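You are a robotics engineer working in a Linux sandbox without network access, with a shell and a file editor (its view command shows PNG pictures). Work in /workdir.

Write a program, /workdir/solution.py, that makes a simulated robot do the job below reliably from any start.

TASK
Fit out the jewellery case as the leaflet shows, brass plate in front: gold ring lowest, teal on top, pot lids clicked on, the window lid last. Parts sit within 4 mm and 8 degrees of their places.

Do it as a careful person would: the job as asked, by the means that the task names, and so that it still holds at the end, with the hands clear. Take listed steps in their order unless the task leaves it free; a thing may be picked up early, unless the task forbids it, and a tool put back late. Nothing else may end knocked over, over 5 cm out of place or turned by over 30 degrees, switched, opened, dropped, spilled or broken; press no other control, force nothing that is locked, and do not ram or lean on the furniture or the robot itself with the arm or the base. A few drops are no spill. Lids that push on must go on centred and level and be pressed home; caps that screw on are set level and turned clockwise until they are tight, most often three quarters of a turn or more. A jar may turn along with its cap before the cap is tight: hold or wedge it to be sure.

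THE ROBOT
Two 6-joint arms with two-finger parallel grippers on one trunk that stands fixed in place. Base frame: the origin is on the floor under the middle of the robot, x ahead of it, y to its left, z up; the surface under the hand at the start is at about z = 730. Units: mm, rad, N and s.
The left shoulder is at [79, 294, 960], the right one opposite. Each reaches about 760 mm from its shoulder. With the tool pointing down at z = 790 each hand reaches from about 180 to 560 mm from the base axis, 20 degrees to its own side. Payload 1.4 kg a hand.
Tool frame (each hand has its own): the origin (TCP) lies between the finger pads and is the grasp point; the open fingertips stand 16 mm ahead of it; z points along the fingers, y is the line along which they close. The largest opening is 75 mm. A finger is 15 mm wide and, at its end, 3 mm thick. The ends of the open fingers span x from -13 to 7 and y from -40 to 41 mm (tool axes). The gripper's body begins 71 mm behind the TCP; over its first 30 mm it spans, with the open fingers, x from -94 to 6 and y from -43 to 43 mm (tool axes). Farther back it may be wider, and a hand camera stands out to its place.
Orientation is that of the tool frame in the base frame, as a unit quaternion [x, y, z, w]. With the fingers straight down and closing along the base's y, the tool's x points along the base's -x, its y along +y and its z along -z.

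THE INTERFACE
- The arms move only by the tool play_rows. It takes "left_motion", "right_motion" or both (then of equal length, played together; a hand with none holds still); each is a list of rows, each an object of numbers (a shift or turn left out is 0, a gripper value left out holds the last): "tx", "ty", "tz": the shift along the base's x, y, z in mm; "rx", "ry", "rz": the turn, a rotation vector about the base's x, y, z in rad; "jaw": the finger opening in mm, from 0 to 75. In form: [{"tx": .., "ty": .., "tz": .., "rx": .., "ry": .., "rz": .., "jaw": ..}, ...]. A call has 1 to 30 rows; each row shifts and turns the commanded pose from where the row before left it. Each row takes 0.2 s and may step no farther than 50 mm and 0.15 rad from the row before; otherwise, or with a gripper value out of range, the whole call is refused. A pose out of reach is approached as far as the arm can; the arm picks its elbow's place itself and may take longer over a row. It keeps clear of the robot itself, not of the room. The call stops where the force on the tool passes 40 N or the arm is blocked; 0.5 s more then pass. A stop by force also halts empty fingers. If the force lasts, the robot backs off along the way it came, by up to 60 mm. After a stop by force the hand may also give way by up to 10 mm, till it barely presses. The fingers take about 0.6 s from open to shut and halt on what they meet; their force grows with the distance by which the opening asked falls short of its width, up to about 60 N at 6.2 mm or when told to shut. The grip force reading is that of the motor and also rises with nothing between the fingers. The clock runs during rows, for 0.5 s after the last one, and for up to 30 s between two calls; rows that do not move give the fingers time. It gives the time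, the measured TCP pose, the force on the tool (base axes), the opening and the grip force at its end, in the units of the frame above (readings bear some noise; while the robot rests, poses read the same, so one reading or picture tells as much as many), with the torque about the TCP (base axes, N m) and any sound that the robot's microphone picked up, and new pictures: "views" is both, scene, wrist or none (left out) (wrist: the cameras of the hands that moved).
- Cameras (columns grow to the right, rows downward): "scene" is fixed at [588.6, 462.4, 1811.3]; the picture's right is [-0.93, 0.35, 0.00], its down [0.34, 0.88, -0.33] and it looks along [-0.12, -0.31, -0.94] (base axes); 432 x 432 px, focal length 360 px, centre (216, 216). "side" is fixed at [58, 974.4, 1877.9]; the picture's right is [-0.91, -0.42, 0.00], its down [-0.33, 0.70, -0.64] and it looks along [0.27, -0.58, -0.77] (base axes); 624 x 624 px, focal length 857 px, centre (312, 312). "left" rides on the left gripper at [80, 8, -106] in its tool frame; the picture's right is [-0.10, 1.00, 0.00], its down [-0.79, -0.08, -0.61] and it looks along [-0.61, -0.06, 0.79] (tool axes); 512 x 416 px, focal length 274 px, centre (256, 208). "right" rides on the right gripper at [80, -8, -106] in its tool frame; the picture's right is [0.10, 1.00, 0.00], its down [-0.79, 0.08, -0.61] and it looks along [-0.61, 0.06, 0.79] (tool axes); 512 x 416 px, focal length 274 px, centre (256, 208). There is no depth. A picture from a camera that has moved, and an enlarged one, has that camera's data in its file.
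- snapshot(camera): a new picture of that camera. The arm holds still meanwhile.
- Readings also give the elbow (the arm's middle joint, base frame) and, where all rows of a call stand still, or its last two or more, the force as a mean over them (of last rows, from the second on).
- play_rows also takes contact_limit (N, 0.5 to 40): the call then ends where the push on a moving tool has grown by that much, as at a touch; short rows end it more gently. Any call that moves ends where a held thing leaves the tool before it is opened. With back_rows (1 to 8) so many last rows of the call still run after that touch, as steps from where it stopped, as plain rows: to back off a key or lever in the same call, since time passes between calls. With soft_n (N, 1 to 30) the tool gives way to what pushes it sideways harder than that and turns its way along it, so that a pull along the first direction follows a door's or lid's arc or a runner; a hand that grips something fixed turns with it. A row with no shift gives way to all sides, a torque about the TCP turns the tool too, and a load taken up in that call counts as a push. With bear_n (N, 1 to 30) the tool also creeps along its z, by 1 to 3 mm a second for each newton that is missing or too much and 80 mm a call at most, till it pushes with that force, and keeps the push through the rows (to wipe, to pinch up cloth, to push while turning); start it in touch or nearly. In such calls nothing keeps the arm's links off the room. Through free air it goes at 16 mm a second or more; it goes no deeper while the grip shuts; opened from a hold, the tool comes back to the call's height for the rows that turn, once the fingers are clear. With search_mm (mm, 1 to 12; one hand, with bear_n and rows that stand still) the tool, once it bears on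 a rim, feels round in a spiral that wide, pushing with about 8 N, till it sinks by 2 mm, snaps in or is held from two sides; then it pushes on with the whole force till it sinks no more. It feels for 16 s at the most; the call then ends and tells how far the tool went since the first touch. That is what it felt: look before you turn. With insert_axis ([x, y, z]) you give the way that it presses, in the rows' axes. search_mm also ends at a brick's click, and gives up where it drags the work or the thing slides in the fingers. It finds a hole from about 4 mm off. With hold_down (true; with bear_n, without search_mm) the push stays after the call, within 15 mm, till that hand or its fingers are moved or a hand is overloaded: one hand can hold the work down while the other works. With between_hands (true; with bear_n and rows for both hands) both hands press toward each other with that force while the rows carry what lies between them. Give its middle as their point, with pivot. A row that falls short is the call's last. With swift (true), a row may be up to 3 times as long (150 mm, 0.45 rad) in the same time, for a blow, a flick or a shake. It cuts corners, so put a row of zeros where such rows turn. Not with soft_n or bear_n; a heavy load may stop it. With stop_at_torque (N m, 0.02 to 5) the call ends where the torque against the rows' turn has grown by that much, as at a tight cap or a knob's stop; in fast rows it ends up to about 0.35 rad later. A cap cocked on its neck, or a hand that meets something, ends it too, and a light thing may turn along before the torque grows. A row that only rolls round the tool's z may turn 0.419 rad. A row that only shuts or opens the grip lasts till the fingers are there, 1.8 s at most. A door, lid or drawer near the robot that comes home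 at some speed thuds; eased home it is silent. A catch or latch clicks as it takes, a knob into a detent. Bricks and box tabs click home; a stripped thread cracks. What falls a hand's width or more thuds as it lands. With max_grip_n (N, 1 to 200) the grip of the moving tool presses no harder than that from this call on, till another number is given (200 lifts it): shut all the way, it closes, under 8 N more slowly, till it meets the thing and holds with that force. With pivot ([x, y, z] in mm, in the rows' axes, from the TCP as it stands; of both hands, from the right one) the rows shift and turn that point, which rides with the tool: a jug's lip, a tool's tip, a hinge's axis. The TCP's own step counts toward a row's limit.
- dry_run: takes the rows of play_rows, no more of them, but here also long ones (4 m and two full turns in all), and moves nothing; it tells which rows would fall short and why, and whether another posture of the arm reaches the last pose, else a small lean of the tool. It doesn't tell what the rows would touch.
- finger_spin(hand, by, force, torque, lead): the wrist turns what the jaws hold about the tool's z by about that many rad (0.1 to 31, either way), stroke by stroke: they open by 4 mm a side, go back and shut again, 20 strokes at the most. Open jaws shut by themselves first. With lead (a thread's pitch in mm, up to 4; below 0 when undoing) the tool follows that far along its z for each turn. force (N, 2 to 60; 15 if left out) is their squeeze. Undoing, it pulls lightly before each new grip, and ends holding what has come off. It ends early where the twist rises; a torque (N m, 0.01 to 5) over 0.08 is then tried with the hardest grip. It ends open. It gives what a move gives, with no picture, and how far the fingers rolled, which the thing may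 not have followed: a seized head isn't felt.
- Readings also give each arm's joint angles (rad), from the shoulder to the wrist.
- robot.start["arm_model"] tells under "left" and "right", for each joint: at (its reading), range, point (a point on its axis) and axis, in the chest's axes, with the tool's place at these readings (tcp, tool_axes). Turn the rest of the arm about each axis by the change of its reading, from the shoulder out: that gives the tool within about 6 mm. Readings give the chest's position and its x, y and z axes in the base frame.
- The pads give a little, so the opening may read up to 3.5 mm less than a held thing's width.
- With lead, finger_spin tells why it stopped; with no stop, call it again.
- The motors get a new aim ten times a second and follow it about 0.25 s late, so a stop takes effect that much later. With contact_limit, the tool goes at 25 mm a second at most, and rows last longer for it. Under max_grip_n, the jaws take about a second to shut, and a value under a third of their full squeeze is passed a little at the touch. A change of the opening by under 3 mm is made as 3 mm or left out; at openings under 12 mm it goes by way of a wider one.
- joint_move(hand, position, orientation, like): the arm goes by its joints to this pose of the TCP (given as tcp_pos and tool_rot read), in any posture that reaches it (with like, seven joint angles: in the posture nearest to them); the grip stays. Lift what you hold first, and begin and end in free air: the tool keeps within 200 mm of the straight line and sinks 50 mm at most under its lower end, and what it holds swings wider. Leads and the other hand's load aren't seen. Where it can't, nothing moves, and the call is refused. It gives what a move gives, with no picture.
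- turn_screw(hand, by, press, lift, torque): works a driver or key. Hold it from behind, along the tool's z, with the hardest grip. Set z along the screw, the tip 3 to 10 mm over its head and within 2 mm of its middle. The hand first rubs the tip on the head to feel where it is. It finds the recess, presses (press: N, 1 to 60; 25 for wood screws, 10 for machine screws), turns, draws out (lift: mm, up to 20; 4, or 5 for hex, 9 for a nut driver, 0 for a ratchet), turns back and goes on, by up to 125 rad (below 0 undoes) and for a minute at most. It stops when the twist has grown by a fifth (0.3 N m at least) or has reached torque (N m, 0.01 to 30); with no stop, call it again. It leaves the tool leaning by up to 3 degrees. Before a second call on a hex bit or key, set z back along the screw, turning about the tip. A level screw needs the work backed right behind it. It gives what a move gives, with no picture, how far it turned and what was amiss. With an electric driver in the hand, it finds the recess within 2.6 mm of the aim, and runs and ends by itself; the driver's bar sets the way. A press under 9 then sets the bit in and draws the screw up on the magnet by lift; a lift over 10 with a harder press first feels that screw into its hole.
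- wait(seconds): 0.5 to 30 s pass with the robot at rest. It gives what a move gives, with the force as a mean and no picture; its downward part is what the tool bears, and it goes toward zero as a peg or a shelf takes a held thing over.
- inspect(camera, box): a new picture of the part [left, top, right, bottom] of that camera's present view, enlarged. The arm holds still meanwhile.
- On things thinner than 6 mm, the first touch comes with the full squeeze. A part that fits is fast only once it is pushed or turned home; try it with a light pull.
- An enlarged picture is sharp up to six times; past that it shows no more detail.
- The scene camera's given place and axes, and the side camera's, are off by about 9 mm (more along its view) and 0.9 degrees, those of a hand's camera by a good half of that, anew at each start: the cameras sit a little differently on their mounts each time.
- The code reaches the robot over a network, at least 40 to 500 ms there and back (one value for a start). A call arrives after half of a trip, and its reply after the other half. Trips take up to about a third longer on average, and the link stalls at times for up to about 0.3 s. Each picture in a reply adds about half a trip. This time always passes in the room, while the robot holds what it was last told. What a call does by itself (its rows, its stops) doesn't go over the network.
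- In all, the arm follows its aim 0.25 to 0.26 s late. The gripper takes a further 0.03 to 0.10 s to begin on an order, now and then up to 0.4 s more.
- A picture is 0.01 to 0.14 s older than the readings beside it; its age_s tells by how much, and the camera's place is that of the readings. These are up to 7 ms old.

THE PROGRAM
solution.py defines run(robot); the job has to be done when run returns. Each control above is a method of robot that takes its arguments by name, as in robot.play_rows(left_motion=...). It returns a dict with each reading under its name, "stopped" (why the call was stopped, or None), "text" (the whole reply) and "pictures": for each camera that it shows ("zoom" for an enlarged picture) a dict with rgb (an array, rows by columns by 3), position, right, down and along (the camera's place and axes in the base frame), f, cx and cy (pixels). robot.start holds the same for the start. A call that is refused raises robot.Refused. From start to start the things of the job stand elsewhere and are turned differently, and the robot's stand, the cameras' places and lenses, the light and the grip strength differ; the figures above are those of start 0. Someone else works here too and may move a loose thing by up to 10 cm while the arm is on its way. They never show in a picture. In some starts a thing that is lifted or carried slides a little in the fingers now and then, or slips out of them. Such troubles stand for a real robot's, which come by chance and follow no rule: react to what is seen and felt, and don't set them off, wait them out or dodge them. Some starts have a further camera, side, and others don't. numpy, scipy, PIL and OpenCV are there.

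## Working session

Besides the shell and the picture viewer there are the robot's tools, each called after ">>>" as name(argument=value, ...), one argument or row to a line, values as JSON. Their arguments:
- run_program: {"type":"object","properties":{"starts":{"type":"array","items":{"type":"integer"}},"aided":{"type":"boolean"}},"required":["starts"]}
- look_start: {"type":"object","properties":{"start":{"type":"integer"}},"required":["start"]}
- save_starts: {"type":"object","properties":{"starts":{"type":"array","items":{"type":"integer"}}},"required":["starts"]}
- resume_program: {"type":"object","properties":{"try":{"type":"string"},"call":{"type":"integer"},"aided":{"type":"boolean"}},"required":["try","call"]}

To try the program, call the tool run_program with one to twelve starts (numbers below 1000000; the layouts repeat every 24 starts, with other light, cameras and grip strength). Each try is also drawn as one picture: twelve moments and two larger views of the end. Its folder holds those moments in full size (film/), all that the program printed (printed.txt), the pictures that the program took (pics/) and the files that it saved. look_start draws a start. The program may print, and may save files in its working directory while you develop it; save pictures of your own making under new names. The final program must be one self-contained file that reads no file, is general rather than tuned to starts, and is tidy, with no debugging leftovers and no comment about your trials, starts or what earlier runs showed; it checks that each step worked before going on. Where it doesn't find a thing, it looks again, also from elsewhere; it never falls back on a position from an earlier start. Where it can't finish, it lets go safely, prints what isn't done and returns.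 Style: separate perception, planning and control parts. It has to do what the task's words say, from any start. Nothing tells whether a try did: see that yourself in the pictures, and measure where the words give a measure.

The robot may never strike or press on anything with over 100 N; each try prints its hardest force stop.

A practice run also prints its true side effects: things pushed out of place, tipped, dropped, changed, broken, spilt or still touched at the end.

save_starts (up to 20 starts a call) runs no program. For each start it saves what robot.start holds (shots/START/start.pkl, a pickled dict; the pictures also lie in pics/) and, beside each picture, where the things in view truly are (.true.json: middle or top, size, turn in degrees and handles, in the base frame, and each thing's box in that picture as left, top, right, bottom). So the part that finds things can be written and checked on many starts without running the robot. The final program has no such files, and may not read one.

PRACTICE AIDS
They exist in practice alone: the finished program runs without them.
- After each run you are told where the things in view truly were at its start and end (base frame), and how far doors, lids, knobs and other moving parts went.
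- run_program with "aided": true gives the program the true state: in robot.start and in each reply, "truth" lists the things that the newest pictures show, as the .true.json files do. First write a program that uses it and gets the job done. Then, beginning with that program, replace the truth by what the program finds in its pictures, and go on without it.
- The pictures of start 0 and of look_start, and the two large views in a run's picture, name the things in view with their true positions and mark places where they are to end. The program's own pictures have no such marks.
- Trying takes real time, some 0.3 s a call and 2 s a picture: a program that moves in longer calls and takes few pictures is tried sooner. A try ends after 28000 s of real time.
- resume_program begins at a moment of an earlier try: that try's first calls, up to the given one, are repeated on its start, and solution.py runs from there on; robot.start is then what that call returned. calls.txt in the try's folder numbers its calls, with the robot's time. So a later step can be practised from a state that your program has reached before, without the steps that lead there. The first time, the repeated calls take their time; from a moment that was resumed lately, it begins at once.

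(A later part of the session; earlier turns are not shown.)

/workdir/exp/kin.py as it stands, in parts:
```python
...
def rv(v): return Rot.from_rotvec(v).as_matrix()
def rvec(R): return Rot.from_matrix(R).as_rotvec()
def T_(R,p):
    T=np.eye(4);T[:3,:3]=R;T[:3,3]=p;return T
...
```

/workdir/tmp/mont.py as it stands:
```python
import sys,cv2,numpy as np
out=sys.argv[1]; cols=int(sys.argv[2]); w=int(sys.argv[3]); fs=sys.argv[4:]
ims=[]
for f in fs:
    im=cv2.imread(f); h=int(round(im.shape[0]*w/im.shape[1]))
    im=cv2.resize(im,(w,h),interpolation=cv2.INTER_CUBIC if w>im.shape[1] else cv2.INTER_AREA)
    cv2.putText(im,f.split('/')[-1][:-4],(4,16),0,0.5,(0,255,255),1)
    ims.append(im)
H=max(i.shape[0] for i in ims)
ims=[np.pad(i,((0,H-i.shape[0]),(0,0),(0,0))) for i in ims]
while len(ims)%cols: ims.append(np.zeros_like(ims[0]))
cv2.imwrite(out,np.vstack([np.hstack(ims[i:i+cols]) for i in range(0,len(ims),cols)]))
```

>>> run_program(
  starts=[7,8],
  aided=true,
)

```text
start 7: the program ran to its end; ended at 138 s after 59 calls; force stops 0; side effects: none; picture: runs/009_start7/film.png
truly, at the start (base frame, mm): walnut jewellery case middle [438.0, 168.0, 764.0], turned -91.0 degrees; long divider middle [333.0, 450.0, 758.0], turned -91.0 degrees; short divider middle [293.0, 450.0, 758.0], turned -91.0 degrees; short divider middle [253.0, 451.0, 758.0], turned -91.0 degrees; pink ring roll middle [479.0, -115.0, 754.0], turned 179.0 degrees; pink ring roll middle [518.0, -93.0, 754.0], turned -4.0 degrees; pink ring roll middle [311.0, -278.0, 754.0], turned 86.0 degrees; blue watch pillow middle [539.0, -258.0, 754.0], turned -15.0 degrees; black ring post middle [237.0, 267.0, 758.0], turned -155.0 degrees; gold band ring middle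 [259.0, 138.0, 740.0], turned 4.0 degrees; silver band ring middle [277.0, 70.0, 740.0], turned -91.0 degrees; teal band ring middle [279.0, 190.0, 740.0], turned -91.0 degrees; white earring pot middle [390.0, -106.0, 752.0], turned -91.0 degrees; red earring pot middle [380.0, -176.0, 752.0], turned 55.0 degrees; green earring pot middle [382.0, -1.0, 752.0], turned -119.0 degrees; window lid middle [468.0, 447.0, 755.0], turned -91.0 degrees
truly, at the end (base frame, mm): walnut jewellery case middle [438.0, 168.0, 764.0], turned -91.0 degrees; long divider middle [333.0, 450.0, 758.0], turned -91.0 degrees; short divider middle [293.0, 450.0, 758.0], turned -91.0 degrees; short divider middle [253.0, 451.0, 758.0], turned -91.0 degrees; pink ring roll middle [479.0, -115.0, 754.0], turned 179.0 degrees; pink ring roll middle [518.0, -93.0, 754.0], turned -4.0 degrees; pink ring roll middle [311.0, -278.0, 754.0], turned 86.0 degrees; blue watch pillow middle [539.0, -258.0, 754.0], turned -15.0 degrees; black ring post middle [237.0, 267.0, 758.0], turned -155.0 degrees; gold band ring middle [259.0, 138.0, 740.0], turned 4.0 degrees; silver band ring middle [277.0, 70.0, 740.0], turned -91.0 degrees; teal band ring middle [279.0, 190.0, 740.0], turned -91.0 degrees; white earring pot middle [390.0, -106.0, 752.0], turned -91.0 degrees; red earring pot middle [380.0, -176.0, 752.0], turned 55.0 degrees; green earring pot middle [382.0, -1.0, 752.0], turned -119.0 degrees; window lid middle [468.0, 447.0, 755.0], turned -91.0 degrees
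148.39944553375244

start 8: the program ran to its end; ended at 148 s after 59 calls; force stops 0; side effects: none; picture: runs/009_start8/film.png
truly, at the start (base frame, mm): walnut jewellery case middle [486.0, 78.0, 764.0], turned -89.0 degrees; long divider middle [371.0, 355.0, 758.0], turned -89.0 degrees; short divider middle [331.0, 355.0, 758.0], turned -89.0 degrees; short divider middle [291.0, 354.0, 758.0], turned -89.0 degrees; pink ring roll middle [582.0, -209.0, 754.0], turned -121.0 degrees; pink ring roll middle [459.0, -357.0, 754.0], turned 18.0 degrees; pink ring roll middle [639.0, -280.0, 751.0], turned -111.0 degrees; blue watch pillow middle [565.0, -125.0, 754.0], turned 13.0 degrees; black ring post middle [321.0, 230.0, 758.0], turned 87.0 degrees; gold band ring middle [315.0, 14.0, 740.0], turned -124.0 degrees; silver band ring middle [329.0, -25.0, 740.0], turned -89.0 degrees; teal band ring middle [326.0, 95.0, 740.0], turned -89.0 degrees; white earring pot middle [447.0, -198.0, 752.0], turned -89.0 degrees; red earring pot middle [449.0, -283.0, 752.0], turned -89.0 degrees; green earring pot middle [445.0, -113.0, 752.0], turned -89.0 degrees; window lid middle [506.0, 358.0, 755.0], turned -89.0 degrees
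truly, at the end (base frame, mm): walnut jewellery case middle [486.0, 78.0, 764.0], turned -89.0 degrees; long divider middle [371.0, 355.0, 758.0], turned -89.0 degrees; short divider middle [331.0, 355.0, 758.0], turned -89.0 degrees; short divider middle [291.0, 354.0, 758.0], turned -89.0 degrees; pink ring roll middle [582.0, -209.0, 754.0], turned -121.0 degrees; pink ring roll middle [459.0, -357.0, 754.0], turned 18.0 degrees; pink ring roll middle [639.0, -280.0, 751.0], turned -111.0 degrees; blue watch pillow middle [565.0, -125.0, 754.0], turned 13.0 degrees; black ring post middle [321.0, 230.0, 758.0], turned 87.0 degrees; gold band ring middle [315.0, 14.0, 740.0], turned -124.0 degrees; silver band ring middle [329.0, -25.0, 740.0], turned -89.0 degrees; teal band ring middle [326.0, 95.0, 740.0], turned -89.0 degrees; white earring pot middle [447.0, -198.0, 752.0], turned -89.0 degrees; red earring pot middle [449.0, -283.0, 752.0], turned -89.0 degrees; green earring pot middle [445.0, -113.0, 752.0], turned -89.0 degrees; window lid middle [506.0, 358.0, 755.0], turned -89.0 degrees
157.0339539051056
```

```bash
cd /workdir; ls -la runs/009_start7; python3 -c "
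import pickle;print(pickle.load(open('runs/009_start7/truth.pkl','rb'))[:2])"; python3 tmp/mont.py tmp/m.png 5 384 $(ls runs/009_start7/pics/0*_left.png | head -25)
```

```text
total 42644
drwxr-xr-x  4 agent agent     4096 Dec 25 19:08 .
drwxr-xr-x 12 agent agent     4096 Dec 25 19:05 ..
-rw-r--r--  1 agent agent     1166 Jan  1  1970 calls.txt
drwxr-xr-x  2 agent agent     4096 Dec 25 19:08 film
-rw-r--r--  1 agent agent  1417638 Jan  1  1970 film.png
-rw-r--r--  1 agent agent 42207725 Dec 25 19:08 log.pkl
drwxr-xr-x  2 agent agent     4096 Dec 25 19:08 pics
-rw-r--r--  1 agent agent       19 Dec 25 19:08 printed.txt
-rw-r--r--  1 agent agent     6030 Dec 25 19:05 solution.py
-rw-r--r--  1 agent agent     2113 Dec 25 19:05 truth.pkl
[{'name': 'walnut jewellery case', 'centre': [438.0, 168.0, 764.0], 'size': [240.0, 172.0, 56.0], 'yaw': -91.0, 'tilt': 0, 'foot_top_z': [736.0, 792.0]}, {'name': 'long divider', 'centre': [333.0, 450.0, 758.0], 'size': [223.0, 5.0, 34.0], 'yaw': -91.0, 'tilt': 0, 'foot_top_z': [741.0, 775.0]}]
```

View /workdir/tmp/m.png

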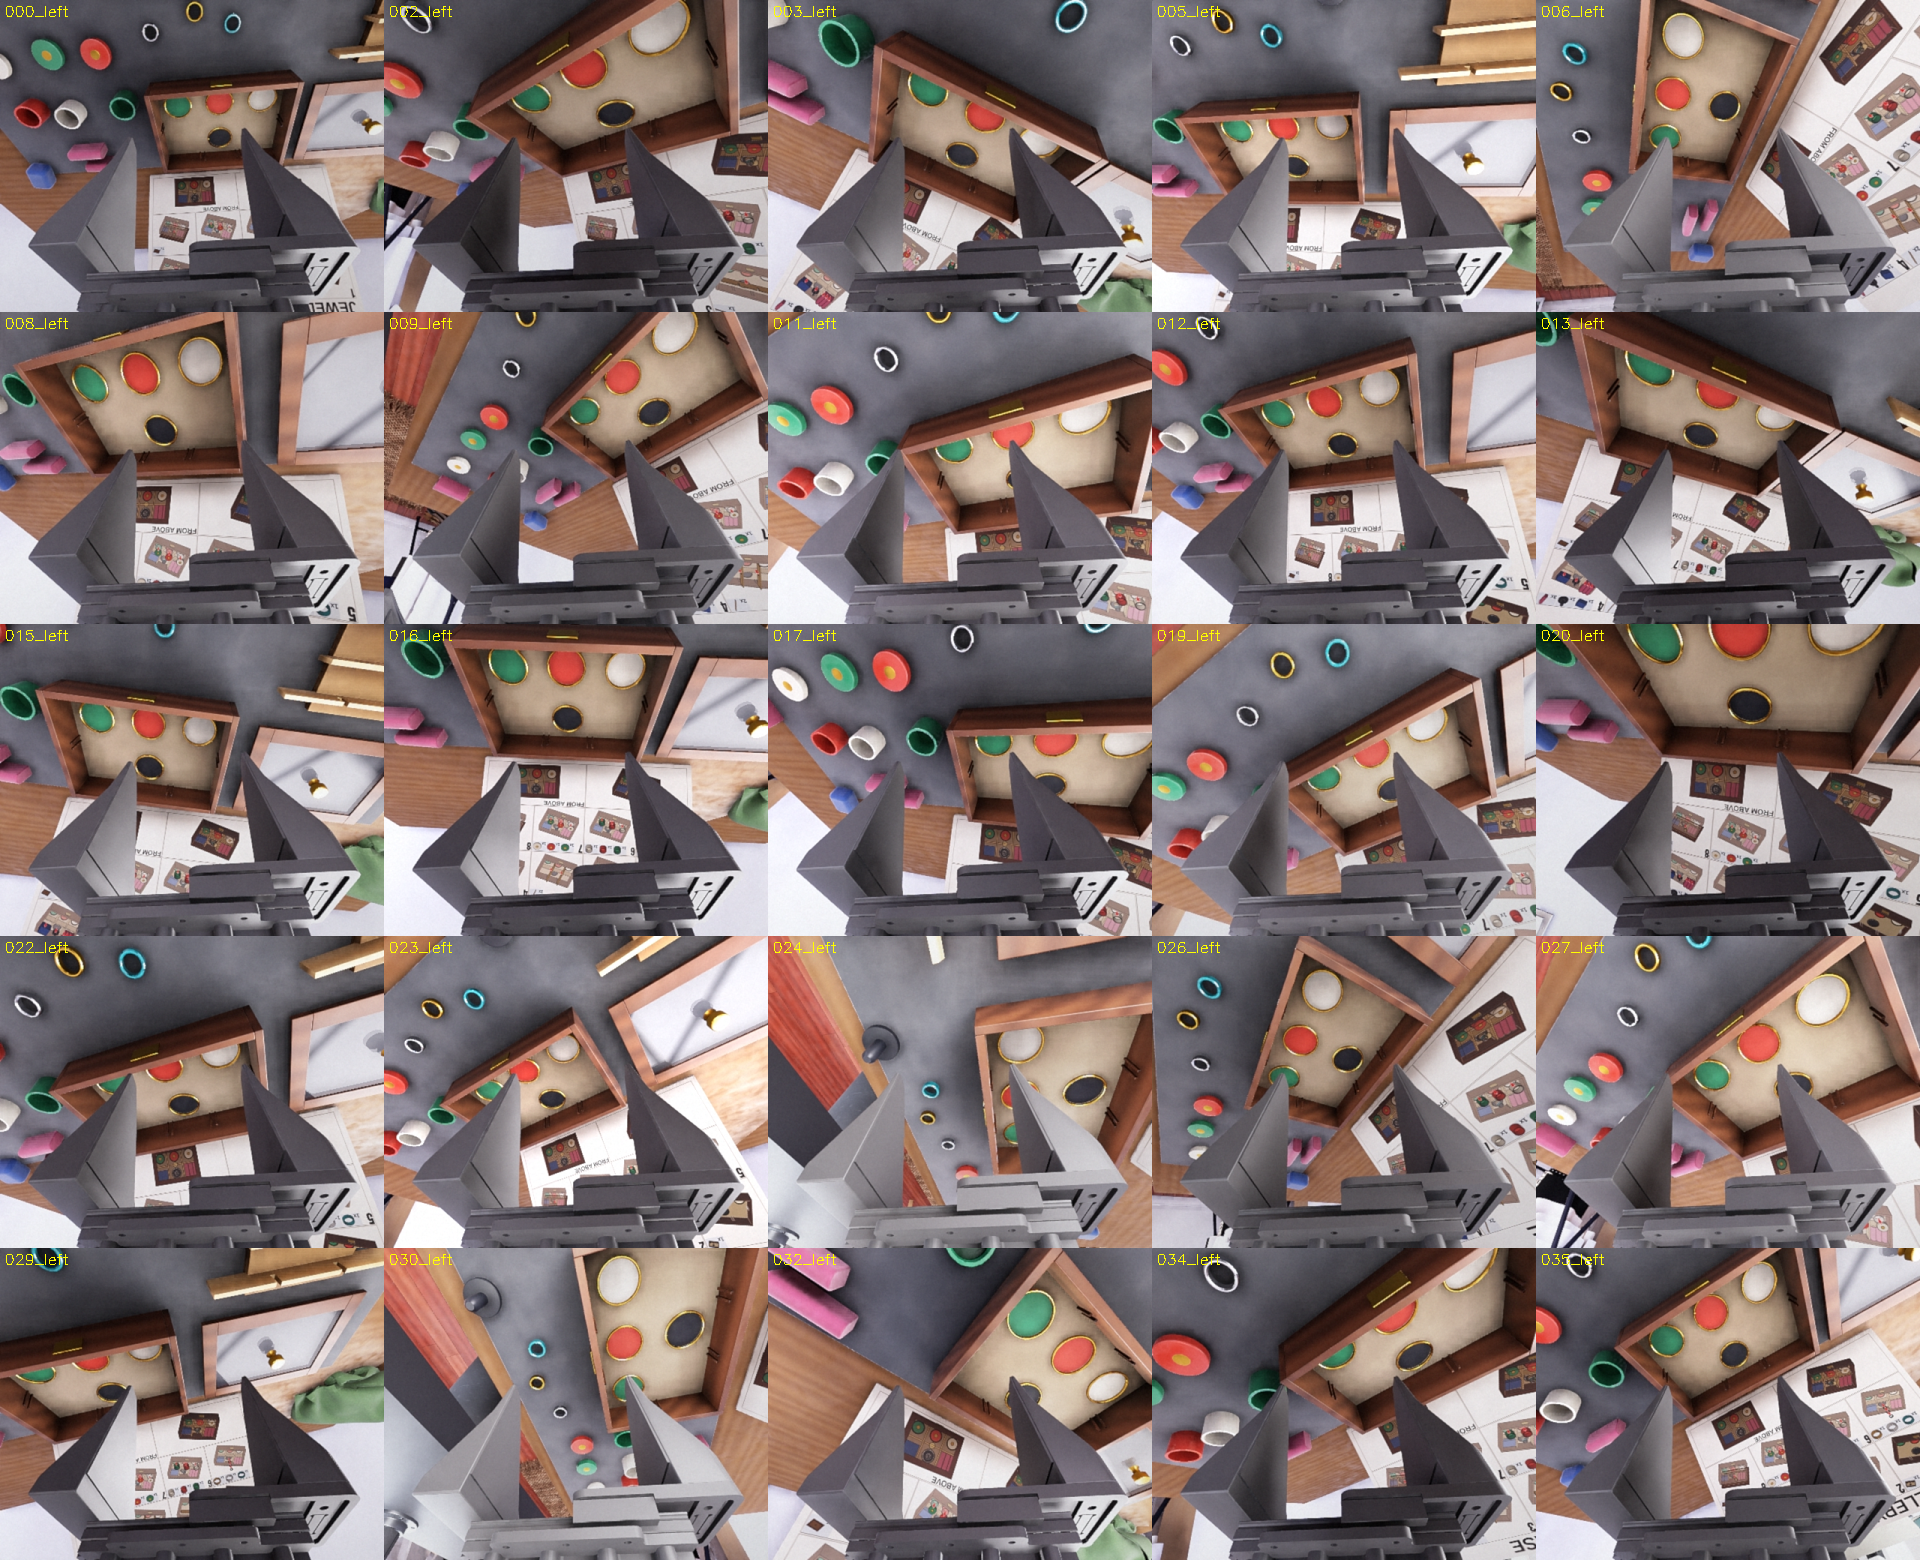

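```bash
cd /workdir; ls runs/009_start7/pics/*zoom.png | head -20 | tr '\n' ' '; python3 tmp/mont.py tmp/m.png 3 624 $(ls runs/009_start7/pics/*zoom.png | tail -7 | head -6)
```

```text
runs/009_start7/pics/065_zoom.png runs/009_start7/pics/066_zoom.png runs/009_start7/pics/067_zoom.png runs/009_start7/pics/068_zoom.png runs/009_start7/pics/069_zoom.png runs/009_start7/pics/070_zoom.png runs/009_start7/pics/071_zoom.png runs/009_start7/pics/072_zoom.png runs/009_start7/pics/073_zoom.png runs/009_start7/pics/074_zoom.png runs/009_start7/pics/075_zoom.png runs/009_start7/pics/076_zoom.png runs/009_start7/pics/077_zoom.png runs/009_start7/pics/078_zoom.png 
```

View /workdir/tmp/m.png

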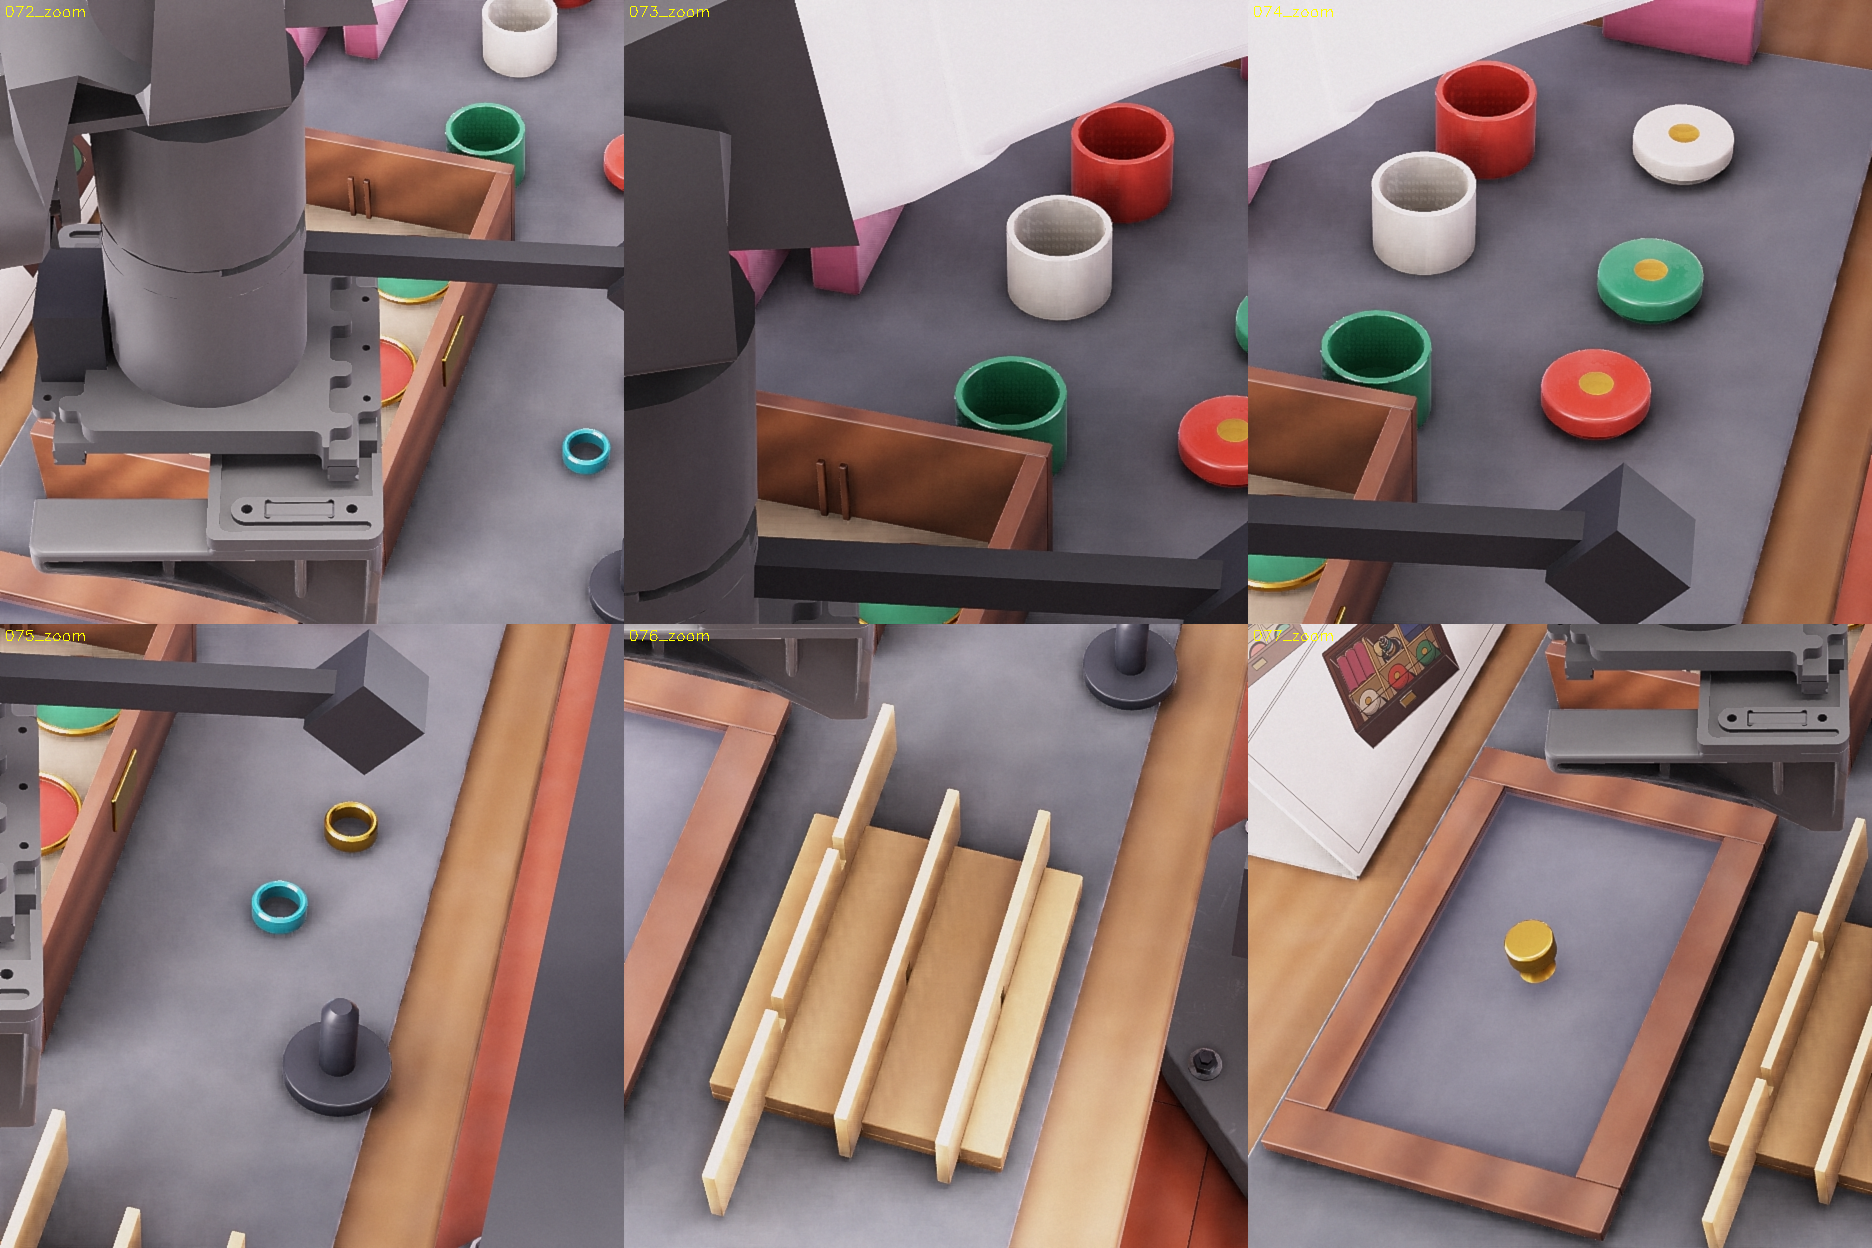

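```bash
cd /workdir; cat > exp/fit0.py <<'E'
import numpy as np, cv2, pickle, sys
from scipy.ndimage import gaussian_filter1d
from scipy.optimize import least_squares
sys.path.insert(0,'/workdir/exp')
from kin import *
OPP=np.array([[.33,.34,.33],[.8,-.8,0],[.35,.35,-.7]],np.float32)
class View:
    def __init__(s,p):
        s.rgb=p['rgb'];s.f=p['f'];s.c=np.array([p['cx'],p['cy']])
        R=Rot.from_matrix(np.array([p['right'],p['down'],p['along']]).T).as_matrix()
        s.T=T_(R,p['position']); s.Tread=s.T.copy()
        s.img=s.rgb.astype(np.float32)@OPP.T
        s.mask=np.ones(s.rgb.shape[:2],np.uint8)
    def proj(s,P,T=None):
        T=s.T if T is None else T
        X=(P-T[:3,3])@T[:3,:3]
        return s.f*X[...,:2]/X[...,2:]+s.c-0.5
def box(lo,hi):
    return np.vstack([np.eye(3),-np.eye(3)]),np.r_[hi,-np.array(lo)]
def blocked(eye,P,solids,m=0.6):
    d=eye-P;L=np.linalg.norm(d,axis=1);d=d/L[:,None];out=np.zeros(len(P),bool)
    for A,b in solids:
        den=d@A.T;num=(b-0.05)-P@A.T
        with np.errstate(all='ignore'): t=num/den
        tin=np.where(den<0,t,-1e9).max(1);tout=np.where(den>=0,t,1e9).min(1)
        out|=(tout>np.maximum(tin,0)+0.02)&(tin<L)
    return out
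def seg(a,b,n):
    a=np.array(a,float);b=np.array(b,float);t=(np.arange(n)+.5)/n
    return a+t[:,None]*(b-a),np.tile((b-a)/np.linalg.norm(b-a),(n,1))
def rect(x,y,z,n):
    c=[(-x,-y,z),(x,-y,z),(x,y,z),(-x,y,z)]
    return [seg(c[i],c[(i+1)%4],n) for i in range(4)]
def circ(c,r,n):
    a=np.arange(n)*2*np.pi/n
    return np.array(c)+r*np.c_[np.cos(a),np.sin(a),0*a],np.c_[-np.sin(a),np.cos(a),0*a]
G0=dict(ox=85,oy=120,ix=77,iy=112,h=56,zf=6,sx=39.5,sy=76,bx=39.5,ro=25.5,ri=23,zr=7.5)
def casemodel(g,eye):
    E=rect(g['ox'],g['oy'],g['h'],24)+rect(g['ix'],g['iy'],g['h'],24)+rect(g['ix'],g['iy'],g['zf'],20)+rect(g['ox'],g['oy'],0,16)
    for sx in(-1,1):
        for sy in(-1,1): E.append(seg((sx*g['ox'],sy*g['oy'],0),(sx*g['ox'],sy*g['oy'],g['h']),8))
    for c in[(-g['sx'],g['sy']),(-g['sx'],0),(-g['sx'],-g['sy']),(g['bx'],0)]:
        R=(g['ro']+g['ri'])/2;r=(g['ro']-g['ri'])/2
        P,t=circ((*c,g['zr']),R,30)
        v=P-eye;n=np.cross(v,t);n/=np.linalg.norm(n,axis=1)[:,None]
        E+=[(P+r*n,t),(P-r*n,t)]
    S=[box((-g['ox'],-g['oy'],0),(-g['ix'],g['oy'],g['h'])),box((g['ix'],-g['oy'],0),(g['ox'],g['oy'],g['h'])),
       box((-g['ox'],-g['oy'],0),(g['ox'],-g['iy'],g['h'])),box((-g['ox'],g['iy'],0),(g['ox'],g['oy'],g['h'])),box((-g['ox'],-g['oy'],0),(g['ox'],g['oy'],g['zf']-1.5))]
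    return np.vstack([e[0] for e in E]),np.vstack([e[1] for e in E]),S
def profiles(v,u,n,R):
    t=np.arange(-R-3,R+3.01,0.5,dtype=np.float32);tau=np.c_[-n[:,1],n[:,0]]
    acc=0
    for s in(-1.5,0,1.5):
        xy=(u+s*tau)[:,None,:]+t[None,:,None]*n[:,None,:]
        acc=acc+cv2.remap(v.img,xy[...,0].astype(np.float32),xy[...,1].astype(np.float32),cv2.INTER_CUBIC,borderMode=cv2.BORDER_REPLICATE)/3
    D=np.linalg.norm(gaussian_filter1d(acc,1.2,axis=1,order=1),axis=2)*2
    S=D/(gaussian_filter1d(acc[...,0],3,axis=1)+25)
    return t,D,S
def cands(t,D,S,K=4):
    pk=np.zeros(D.shape,bool);pk[:,5:-5]=((D[:,1:-1]>=D[:,:-2])&(D[:,1:-1]>D[:,2:]))[:,4:-4]
    i=np.argsort(-(S*pk),axis=1)[:,:K].clip(1,D.shape[1]-2);r=np.arange(len(D))[:,None]
    a,b,c=D[r,i-1],D[r,i],D[r,i+1]
    off=t[i]+0.25*((a-c)/np.minimum(a-2*b+c,-1e-6)).clip(-1,1)
    s=(S*pk)[r,i]; return off,s**2/(s**2+0.05**2)*(s>0.02)
def samples(v,T,g):
    P,tn,S=casemodel(g,T[:3,3])
    X=(P-T[:3,3])@T[:3,:3]
    u=v.proj(P,T);w=v.proj(P+tn*0.1,T)-u;w/=np.linalg.norm(w,axis=1)[:,None]+1e-12
    H,W=v.mask.shape
    ok=(X[:,2]>20)&(u[:,0]>4)&(u[:,0]<W-5)&(u[:,1]>4)&(u[:,1]<H-5)&~blocked(T[:3,3],P,S)
    ok[ok]=v.mask[u[ok,1].astype(int),u[ok,0].astype(int)]>0
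    return P,u,np.c_[-w[:,1],w[:,0]],ok
def delta(T,x): return T@T_(rv(x[3:]/200),x[:3])
def refine(v,T,g,sched=((8,4),(6,2.5),(4,1.5),(3,1),(3,.7))):
    for R,sg in sched:
        P,u,n,ok=samples(v,T,g);P,u,n=P[ok],u[ok],n[ok]
        if len(P)<20: return T,0,None
        off,w=cands(*profiles(v,u,n,R))
        J=np.stack([((v.proj(P,delta(T,np.eye(6)[k]*.01))-u)*n).sum(1)/.01 for k in range(6)],1)
        x=np.zeros(6)
        for it in range(8):
            r=off-(J@x)[:,None];p=w*np.exp(-.5*(r/sg)**2);p=p/(p.sum(1,keepdims=True)+.15)
            ww=p.sum(1);x=np.linalg.solve(J.T@(J*ww[:,None])/sg**2+np.eye(6)/30**2,J.T@((p*off).sum(1))/sg**2)
        T=delta(T,x)
    tgt=u+n*((p*off).sum(1)/(ww+1e-9))[:,None]
    return T,(w*np.exp(-.5*(r/sg)**2)).max(1).sum(),(np.where(ok)[0],tgt,n,ww)
def coarse(v,T,g,R=36):
    best=[]
    im=cv2.GaussianBlur(v.img,(0,0),1.5);gx=cv2.Sobel(im,-1,1,0)/8;gy=cv2.Sobel(im,-1,0,1)/8
    H,W=v.mask.shape
    for roll in(-.05,0,.05):
      for dz in(-8,8):
        Tr=T@T_(rv([0,0,roll]),[0,0,dz])
        P,u,n,ok=samples(v,Tr,g);P=P[ok];n=n[ok]
        for a in np.arange(-R,R+1,3):
            for b in np.arange(-R,R+1,3):
                T2=Tr@T_(rv([a/274,b/274,0]),[0,0,0]);u=v.proj(P,T2)
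                x=u[:,0].round().astype(int).clip(0,W-1);y=u[:,1].round().astype(int).clip(0,H-1)
                d=np.linalg.norm(gx[y,x]*n[:,:1]+gy[y,x]*n[:,1:],axis=1)-np.linalg.norm(gx[y,x]*n[:,1:]-gy[y,x]*n[:,:1],axis=1)
                best.append(((np.tanh(d/(im[y,x,0]+25)/0.05)*v.mask[y,x]).sum(),T2))
    best.sort(key=lambda b:-b[0])
    res=[refine(v,b[1],g) for b in best[:8]]
    return max(res,key=lambda r:r[1])
def draw(v,T,g,k=2):
    im=cv2.resize(v.rgb[:,:,::-1],None,fx=k,fy=k,interpolation=cv2.INTER_CUBIC)
    P,u,n,ok=samples(v,T,g)
    for p in u[ok]: cv2.circle(im,tuple(int(round(((c+.5)*k-.5)*16)) for c in p),16,(255,255,0),-1,cv2.LINE_AA,4)
    return im
def gmask(side):
    m=np.ones((416,512),np.uint8)
    if side=='left': polys=[[(178,170),(30,322),(100,416),(195,416),(192,180)],[(315,170),(315,416),(512,416),(490,310),(420,250),(335,170)],[(0,315),(512,315),(512,416),(0,416)]]
    else: polys=[[(512-x,y) for x,y in p] for p in[[(178,170),(30,322),(100,416),(195,416),(192,180)],[(315,170),(315,416),(512,416),(490,310),(420,250),(335,170)],[(0,315),(512,315),(512,416),(0,416)]]]
    for p in polys: cv2.fillPoly(m,[np.array(p)],0)
    return cv2.erode(m,np.ones((15,15),np.uint8),borderValue=1)
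if __name__=='__main__':
    run=sys.argv[1]
    start,log=pickle.load(open(run+'/log.pkl','rb'))
    t=[t for t in start['truth'] if 'case' in t['name']][0]
    C=T_(rv([0,0,np.radians(t['yaw']+90)]),[t['centre'][0]+1,t['centre'][1],736])
    out=[];ims=[]
    for e in log:
        if e['tag']!='cal':continue
        v=View(e['r']['pictures'][e['side']]);v.mask=gmask(e['side'])
        T0=np.linalg.inv(C)@v.T
        T,sc,m=coarse(v,T0,G0);T,sc,m=refine(v,T,G0)
        D=C@T;print(e['side'],int(sc),len(m[0]),(D[:3,3]-v.T[:3,3]).round(1),np.degrees(rvec(D[:3,:3]@v.T[:3,:3].T)).round(2),flush=True)
        out.append((e,T,sc,len(m[0])));ims.append(draw(v,T,G0,1))
    pickle.dump((start,C,out),open(run+'/fit.pkl','wb'))
    while len(ims)%6: ims.append(ims[0]*0)
    cv2.imwrite(run+'/fit.png',cv2.resize(np.vstack([np.hstack(ims[i:i+6])[:300] for i in range(0,len(ims),6)]),None,fx=.65,fy=.65,interpolation=cv2.INTER_AREA))
E
(OMP_NUM_THREADS=1 python3 exp/fit0.py runs/009_start7 > tmp/a.txt &  OMP_NUM_THREADS=1 python3 exp/fit0.py runs/009_start8 > tmp/b.txt; wait); paste tmp/a.txt tmp/b.txt
```

```text
left 270 387 [-1.4  1.4 -1.9] [-1.13 -2.38 -0.23]	left 248 363 [-6.6  3.9  1.1] [-2.16 -3.62 -2.61]
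left 242 316 [-5.7  1.4 -1. ] [-1.   -2.05 -0.19]	left 230 323 [-13.8   2.5   3.9] [-2.41 -3.45 -2.43]
left 258 350 [-3.7  2.2 -3.7] [-0.68 -3.03  0.15]	left 287 369 [-5.8  2.5  1.2] [-2.59 -2.68 -2.1 ]
left 303 387 [-1.4  0.2 -2.2] [-1.6  -2.04  0.19]	left 309 428 [-8.7  5.2 -0.8] [-1.82 -4.18 -2.2 ]
left 321 449 [-3.5  2.5 -3.9] [-0.43 -2.78 -0.01]	left 265 352 [-5.7  1.  -0.3] [-2.92 -2.45 -2.05]
left 307 413 [-1.5 -2.7 -3.1] [-1.24 -1.9   0.24]	left 212 295 [-9.   2.3 -0.2] [-3.04 -2.66 -2.37]
left 203 280 [-3.3  1.  -3.9] [-1.41 -2.03  0.13]	left 320 443 [-7.8  3.2 -0.2] [-1.92 -3.7  -2.08]
left 300 404 [-2.6  0.1 -2.1] [-0.37 -2.39  0.17]	left 254 352 [-12.2   1.    4.8] [-2.04 -2.61 -2.21]
left 275 372 [-4.7  3.   0.3] [-1.25 -1.84  0.01]	left 288 383 [-11.    0.9   1.6] [-2.12 -3.62 -2.01]
left 317 418 [-4.5  0.8 -3.4] [-0.47 -2.8   0.13]	left 328 430 [-9.8  2.2  2.4] [-2.05 -2.89 -2.36]
left 338 438 [-3.3  1.5 -1.4] [-1.01 -2.04  0.05]	left 171 230 [-9.8  5.8  1.7] [-2.89 -2.93 -2.36]
left 200 270 [-3.2  3.9 -1.9] [-1.34 -1.9  -0.09]	left 307 401 [-8.9  3.9  0.7] [-1.93 -3.45 -2.47]
left 239 322 [-2.9  0.3 -4.6] [-1.76 -2.17  0.51]	left 267 363 [-8.3 -0.1 -1.3] [-3.19 -2.12 -2.13]
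left 204 308 [-2.5  1.8 -1.9] [-0.64 -2.33 -0.16]	left 223 333 [-8.1  6.7  1.7] [-1.51 -3.86 -2.97]
left 204 264 [-3.  -0.4 -1.2] [-0.78 -2.13  0.59]	left 248 332 [-7.   1.   2.8] [-2.06 -3.17 -2.36]
left 240 315 [-2.3 -0.3 -1.7] [-0.75 -2.5   0.05]	left 312 432 [-6.4  3.1  2.4] [-2.13 -3.43 -2.01]
left 169 237 [-0.5 -0.5  1. ] [-1.05 -2.21  0.56]	left 254 356 [-5.5  5.1 -2.2] [-3.04 -3.14 -1.99]
left 299 396 [-1.2  0.8 -1.9] [-1.29 -2.44  0.07]	left 344 460 [-8.8  1.4  2.7] [-1.75 -2.81 -2.53]
left 242 352 [-2.6  1.8 -4.7] [-1.11 -2.46  0.33]	left 234 318 [-10.1   1.1   4.6] [-1.64 -2.47 -2.16]
left 213 310 [-3.1  3.  -0.2] [-1.12 -2.17 -0.52]	left 214 293 [-8.9  1.3  2.2] [-2.41 -1.62 -2.33]
left 243 322 [-1.2 -0.9 -0.7] [-1.74 -2.15  0.48]	left 323 428 [-8.6  3.3 -0.2] [-2.28 -3.05 -2.04]
left 256 345 [-5.8  2.6 -1.2] [-1.44 -1.89  0.21]	left 218 301 [-10.5   5.4   3.2] [-2.16 -3.25 -2.55]
left 224 315 [-2.4  1.7 -1.4] [-1.76 -1.3  -0.08]	left 253 343 [-6.9  1.4  0.3] [-2.69 -3.02 -2.32]
left 343 440 [-3.7 -0.2 -3.8] [-1.51 -2.14 -0.02]	left 224 323 [-6.1  5.8  1.3] [-2.05 -3.72 -2.8 ]
left 329 441 [-2.2 -0.5 -2.8] [-0.77 -2.17  0.15]	left 228 312 [-9.4  3.8 -0.2] [-2.23 -3.17 -2.62]
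left 229 308 [-3.4  3.3 -1.3] [-1.11 -1.97 -0.04]	left 330 425 [-12.6   1.5   5.2] [-2.44 -2.94 -2.06]
right 316 392 [ 4.7 -7.6  2.7] [-2.56  0.33  1.84]	right 248 289 [ 3.3  5.7 -2.8] [ 1.08 -1.9  -1.2 ]
right 198 264 [ 7.2 -6.2  4. ] [-2.83  0.25  2.4 ]	right 275 346 [-0.7  7.4 -8.2] [ 1.74 -1.58 -1.23]
right 245 316 [ 5.5 -7.9  1.2] [-3.15  0.12  2.28]	right 262 345 [ 4.4  4.3 -8.3] [ 1.57 -1.35 -1.02]
right 118 141 [10.8 -6.8  5.2] [-2.76  1.46  2.79]	right 278 366 [ 2.7  8.6 -9.1] [ 1.48 -1.09 -1.17]
right 300 384 [ 8.  -8.3 -1. ] [-3.26 -0.65  1.66]	right 263 351 [ -0.1   9.2 -10.4] [ 1.63 -0.94 -0.83]
right 196 258 [8.9 2.2 1.3] [-3.05  0.36  2.09]	right 285 348 [ 1.   8.9 -9.2] [ 1.33 -1.25 -0.85]
right 224 280 [ 5.7 -8.5  0.8] [-2.57 -0.14  2.13]	right 339 430 [-3.2  9.3 -7.5] [ 1.89 -1.08 -0.44]
right 297 385 [ 9.8 -4.7  3.6] [-2.67  0.23  1.91]	right 326 414 [ 2.2  4.5 -9.6] [ 1.1  -1.53 -0.89]
right 263 347 [ 7.2 -9.5  1.9] [-3.16  0.25  2.12]	right 141 165 [ 3.   5.2 -6.2] [ 1.15 -1.87 -0.91]
right 276 367 [ 9.3 -8.2  1.9] [-3.31 -0.17  1.81]	right 352 439 [ 3.4  7.8 -6.3] [ 1.75 -1.26 -0.99]
right 281 365 [8.2 1.4 2.8] [-3.62 -0.06  2.18]	right 291 373 [-0.4  8.6 -9.9] [ 1.35 -1.5  -1.06]
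right 244 298 [ 4.5 -7.6  1. ] [-2.54  0.22  2.11]	right 207 263 [-0.4  8.5 -8.8] [ 1.31 -1.31 -0.78]
right 363 461 [ 6.3 -6.3  1.7] [-3.12 -0.26  2.18]	right 203 253 [-0.9  7.6 -9.7] [ 1.9  -2.03 -0.77]
right 323 410 [ 6.9 -4.9  1.3] [-2.59 -0.49  2.22]	right 264 349 [ 6.7  2.6 -6.6] [ 0.99 -0.92 -0.97]
right 111 142 [ 6.1 -6.1  3.8] [-3.2   0.72  2.62]	right 219 267 [ 1.5  6.6 -7.8] [ 0.92 -1.45 -0.88]
right 146 174 [ 6.1 -5.3  3.8] [-3.43  0.49  2.04]	right 327 421 [ 2.3  7.  -6.3] [ 1.62 -1.57 -0.9 ]
```

View /workdir/runs/009_start7/fit.png

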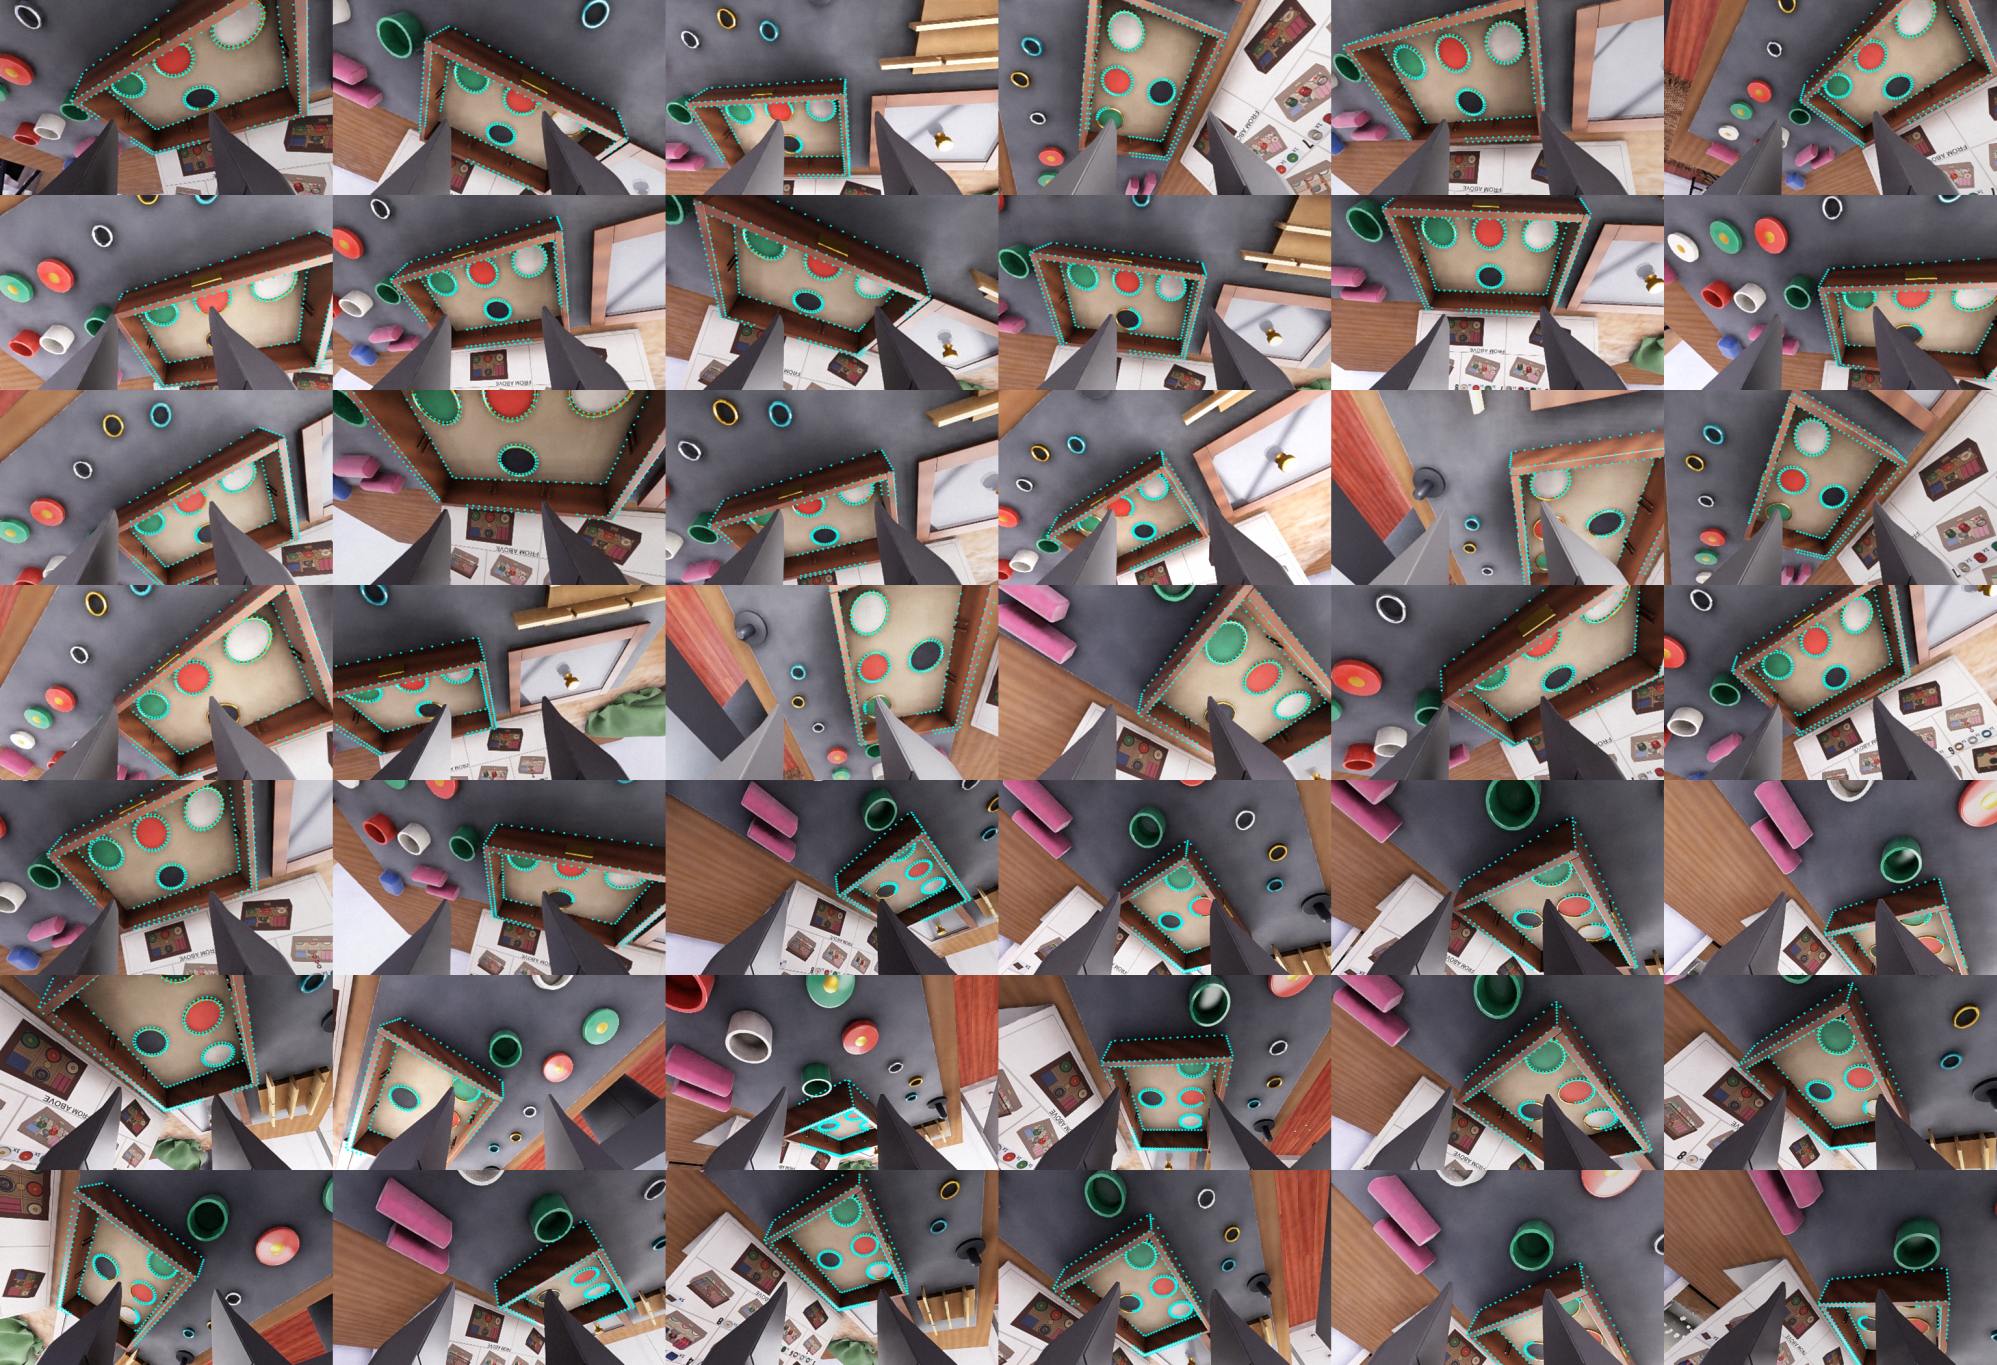

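```bash
cd /workdir; cat > exp/fit1.py <<'E'
from fit0 import *
np.set_printoptions(precision=2,suppress=True,linewidth=200)
items=[]
for run in sys.argv[1:]:
    start,C,out=pickle.load(open(run+'/fit.pkl','rb'))
    for e,T,sc,n in out:
        v=View(e['r']['pictures'][e['side']]);v.mask=gmask(e['side']);items.append([run,e,v,T,sc,n])
g=dict(G0);keys=[k for k in g if k!='oy']
for it in range(4):
    H=np.zeros((len(keys)+2,)*2);b=np.zeros(len(keys)+2);rs=[]
    for I in items:
        run,e,v,T,_,_=I
        T,sc,(idx,tgt,n,w)=refine(v,T,g,((4,1.2),(3,.7),(3,.6)));I[3]=T;I[4]=sc;I[5]=len(idx)
        def res(g,T,df=0,k1=0):
            u=v.proj(casemodel(g,T[:3,3])[0][idx],T)-(v.c-.5);u=u*(1+df)*(1+k1*(u**2).sum(1,keepdims=True)/274**2)+v.c-.5
            return ((u-tgt)*n).sum(1)
        r=res(g,T);sw=np.sqrt(w)
        Jc=np.stack([(res(g,delta(T,np.eye(6)[k]*.01))-r)/.01 for k in range(6)],1)*sw[:,None]
        Jg=np.stack([(res({**g,k:g[k]+.01},T)-r)/.01 for k in keys]+[(res(g,T,df=1e-4)-r)/1e-4,(res(g,T,k1=1e-4)-r)/1e-4],1)*sw[:,None]
        Pj=np.linalg.pinv(Jc);Jg=Jg-Jc@(Pj@Jg);rr=r*sw;rr=rr-Jc@(Pj@rr)
        H+=Jg.T@Jg;b+=Jg.T@rr;rs.append(np.sqrt((rr**2).sum()/w.sum()))
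    print('with lens',-np.linalg.solve(H,b)[-2:]*100,'%')
    d=-np.linalg.solve(H[:-2,:-2],b[:-2])
    for k,x in zip(keys,d):g[k]+=x
    print({k:round(float(x),2) for k,x in g.items()},np.mean(rs))
for run in sys.argv[1:]:
    start,C,out=pickle.load(open(run+'/fit.pkl','rb'))
    pickle.dump((start,C,[(I[1],I[3],I[4],I[5]) for I in items if I[0]==run]),open(run+'/fit2.pkl','wb'))
E
cd exp; python3 fit1.py ../runs/009_start7 ../runs/009_start8
```

```text
with lens [-0.01 -0.01] %
{'ox': 84.92, 'oy': 120.0, 'ix': 77.0, 'iy': 112.11, 'h': 55.51, 'zf': 5.89, 'sx': 39.58, 'sy': 76.11, 'bx': 39.53, 'ro': 25.53, 'ri': 22.94, 'zr': 7.31} 0.34643231065166064
with lens [-0.09 -0.04] %
{'ox': 84.9, 'oy': 120.0, 'ix': 77.0, 'iy': 112.15, 'h': 55.41, 'zf': 5.84, 'sx': 39.66, 'sy': 76.18, 'bx': 39.58, 'ro': 25.55, 'ri': 22.86, 'zr': 7.4} 0.3327167798069482
with lens [-0.14 -0.05] %
{'ox': 84.9, 'oy': 120.0, 'ix': 77.0, 'iy': 112.16, 'h': 55.42, 'zf': 5.85, 'sx': 39.71, 'sy': 76.22, 'bx': 39.68, 'ro': 25.56, 'ri': 22.77, 'zr': 7.55} 0.3296975833761372
with lens [-0.17 -0.06] %
{'ox': 84.9, 'oy': 120.0, 'ix': 77.0, 'iy': 112.16, 'h': 55.43, 'zf': 5.88, 'sx': 39.75, 'sy': 76.23, 'bx': 39.77, 'ro': 25.56, 'ri': 22.69, 'zr': 7.69} 0.32857346532138604
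```

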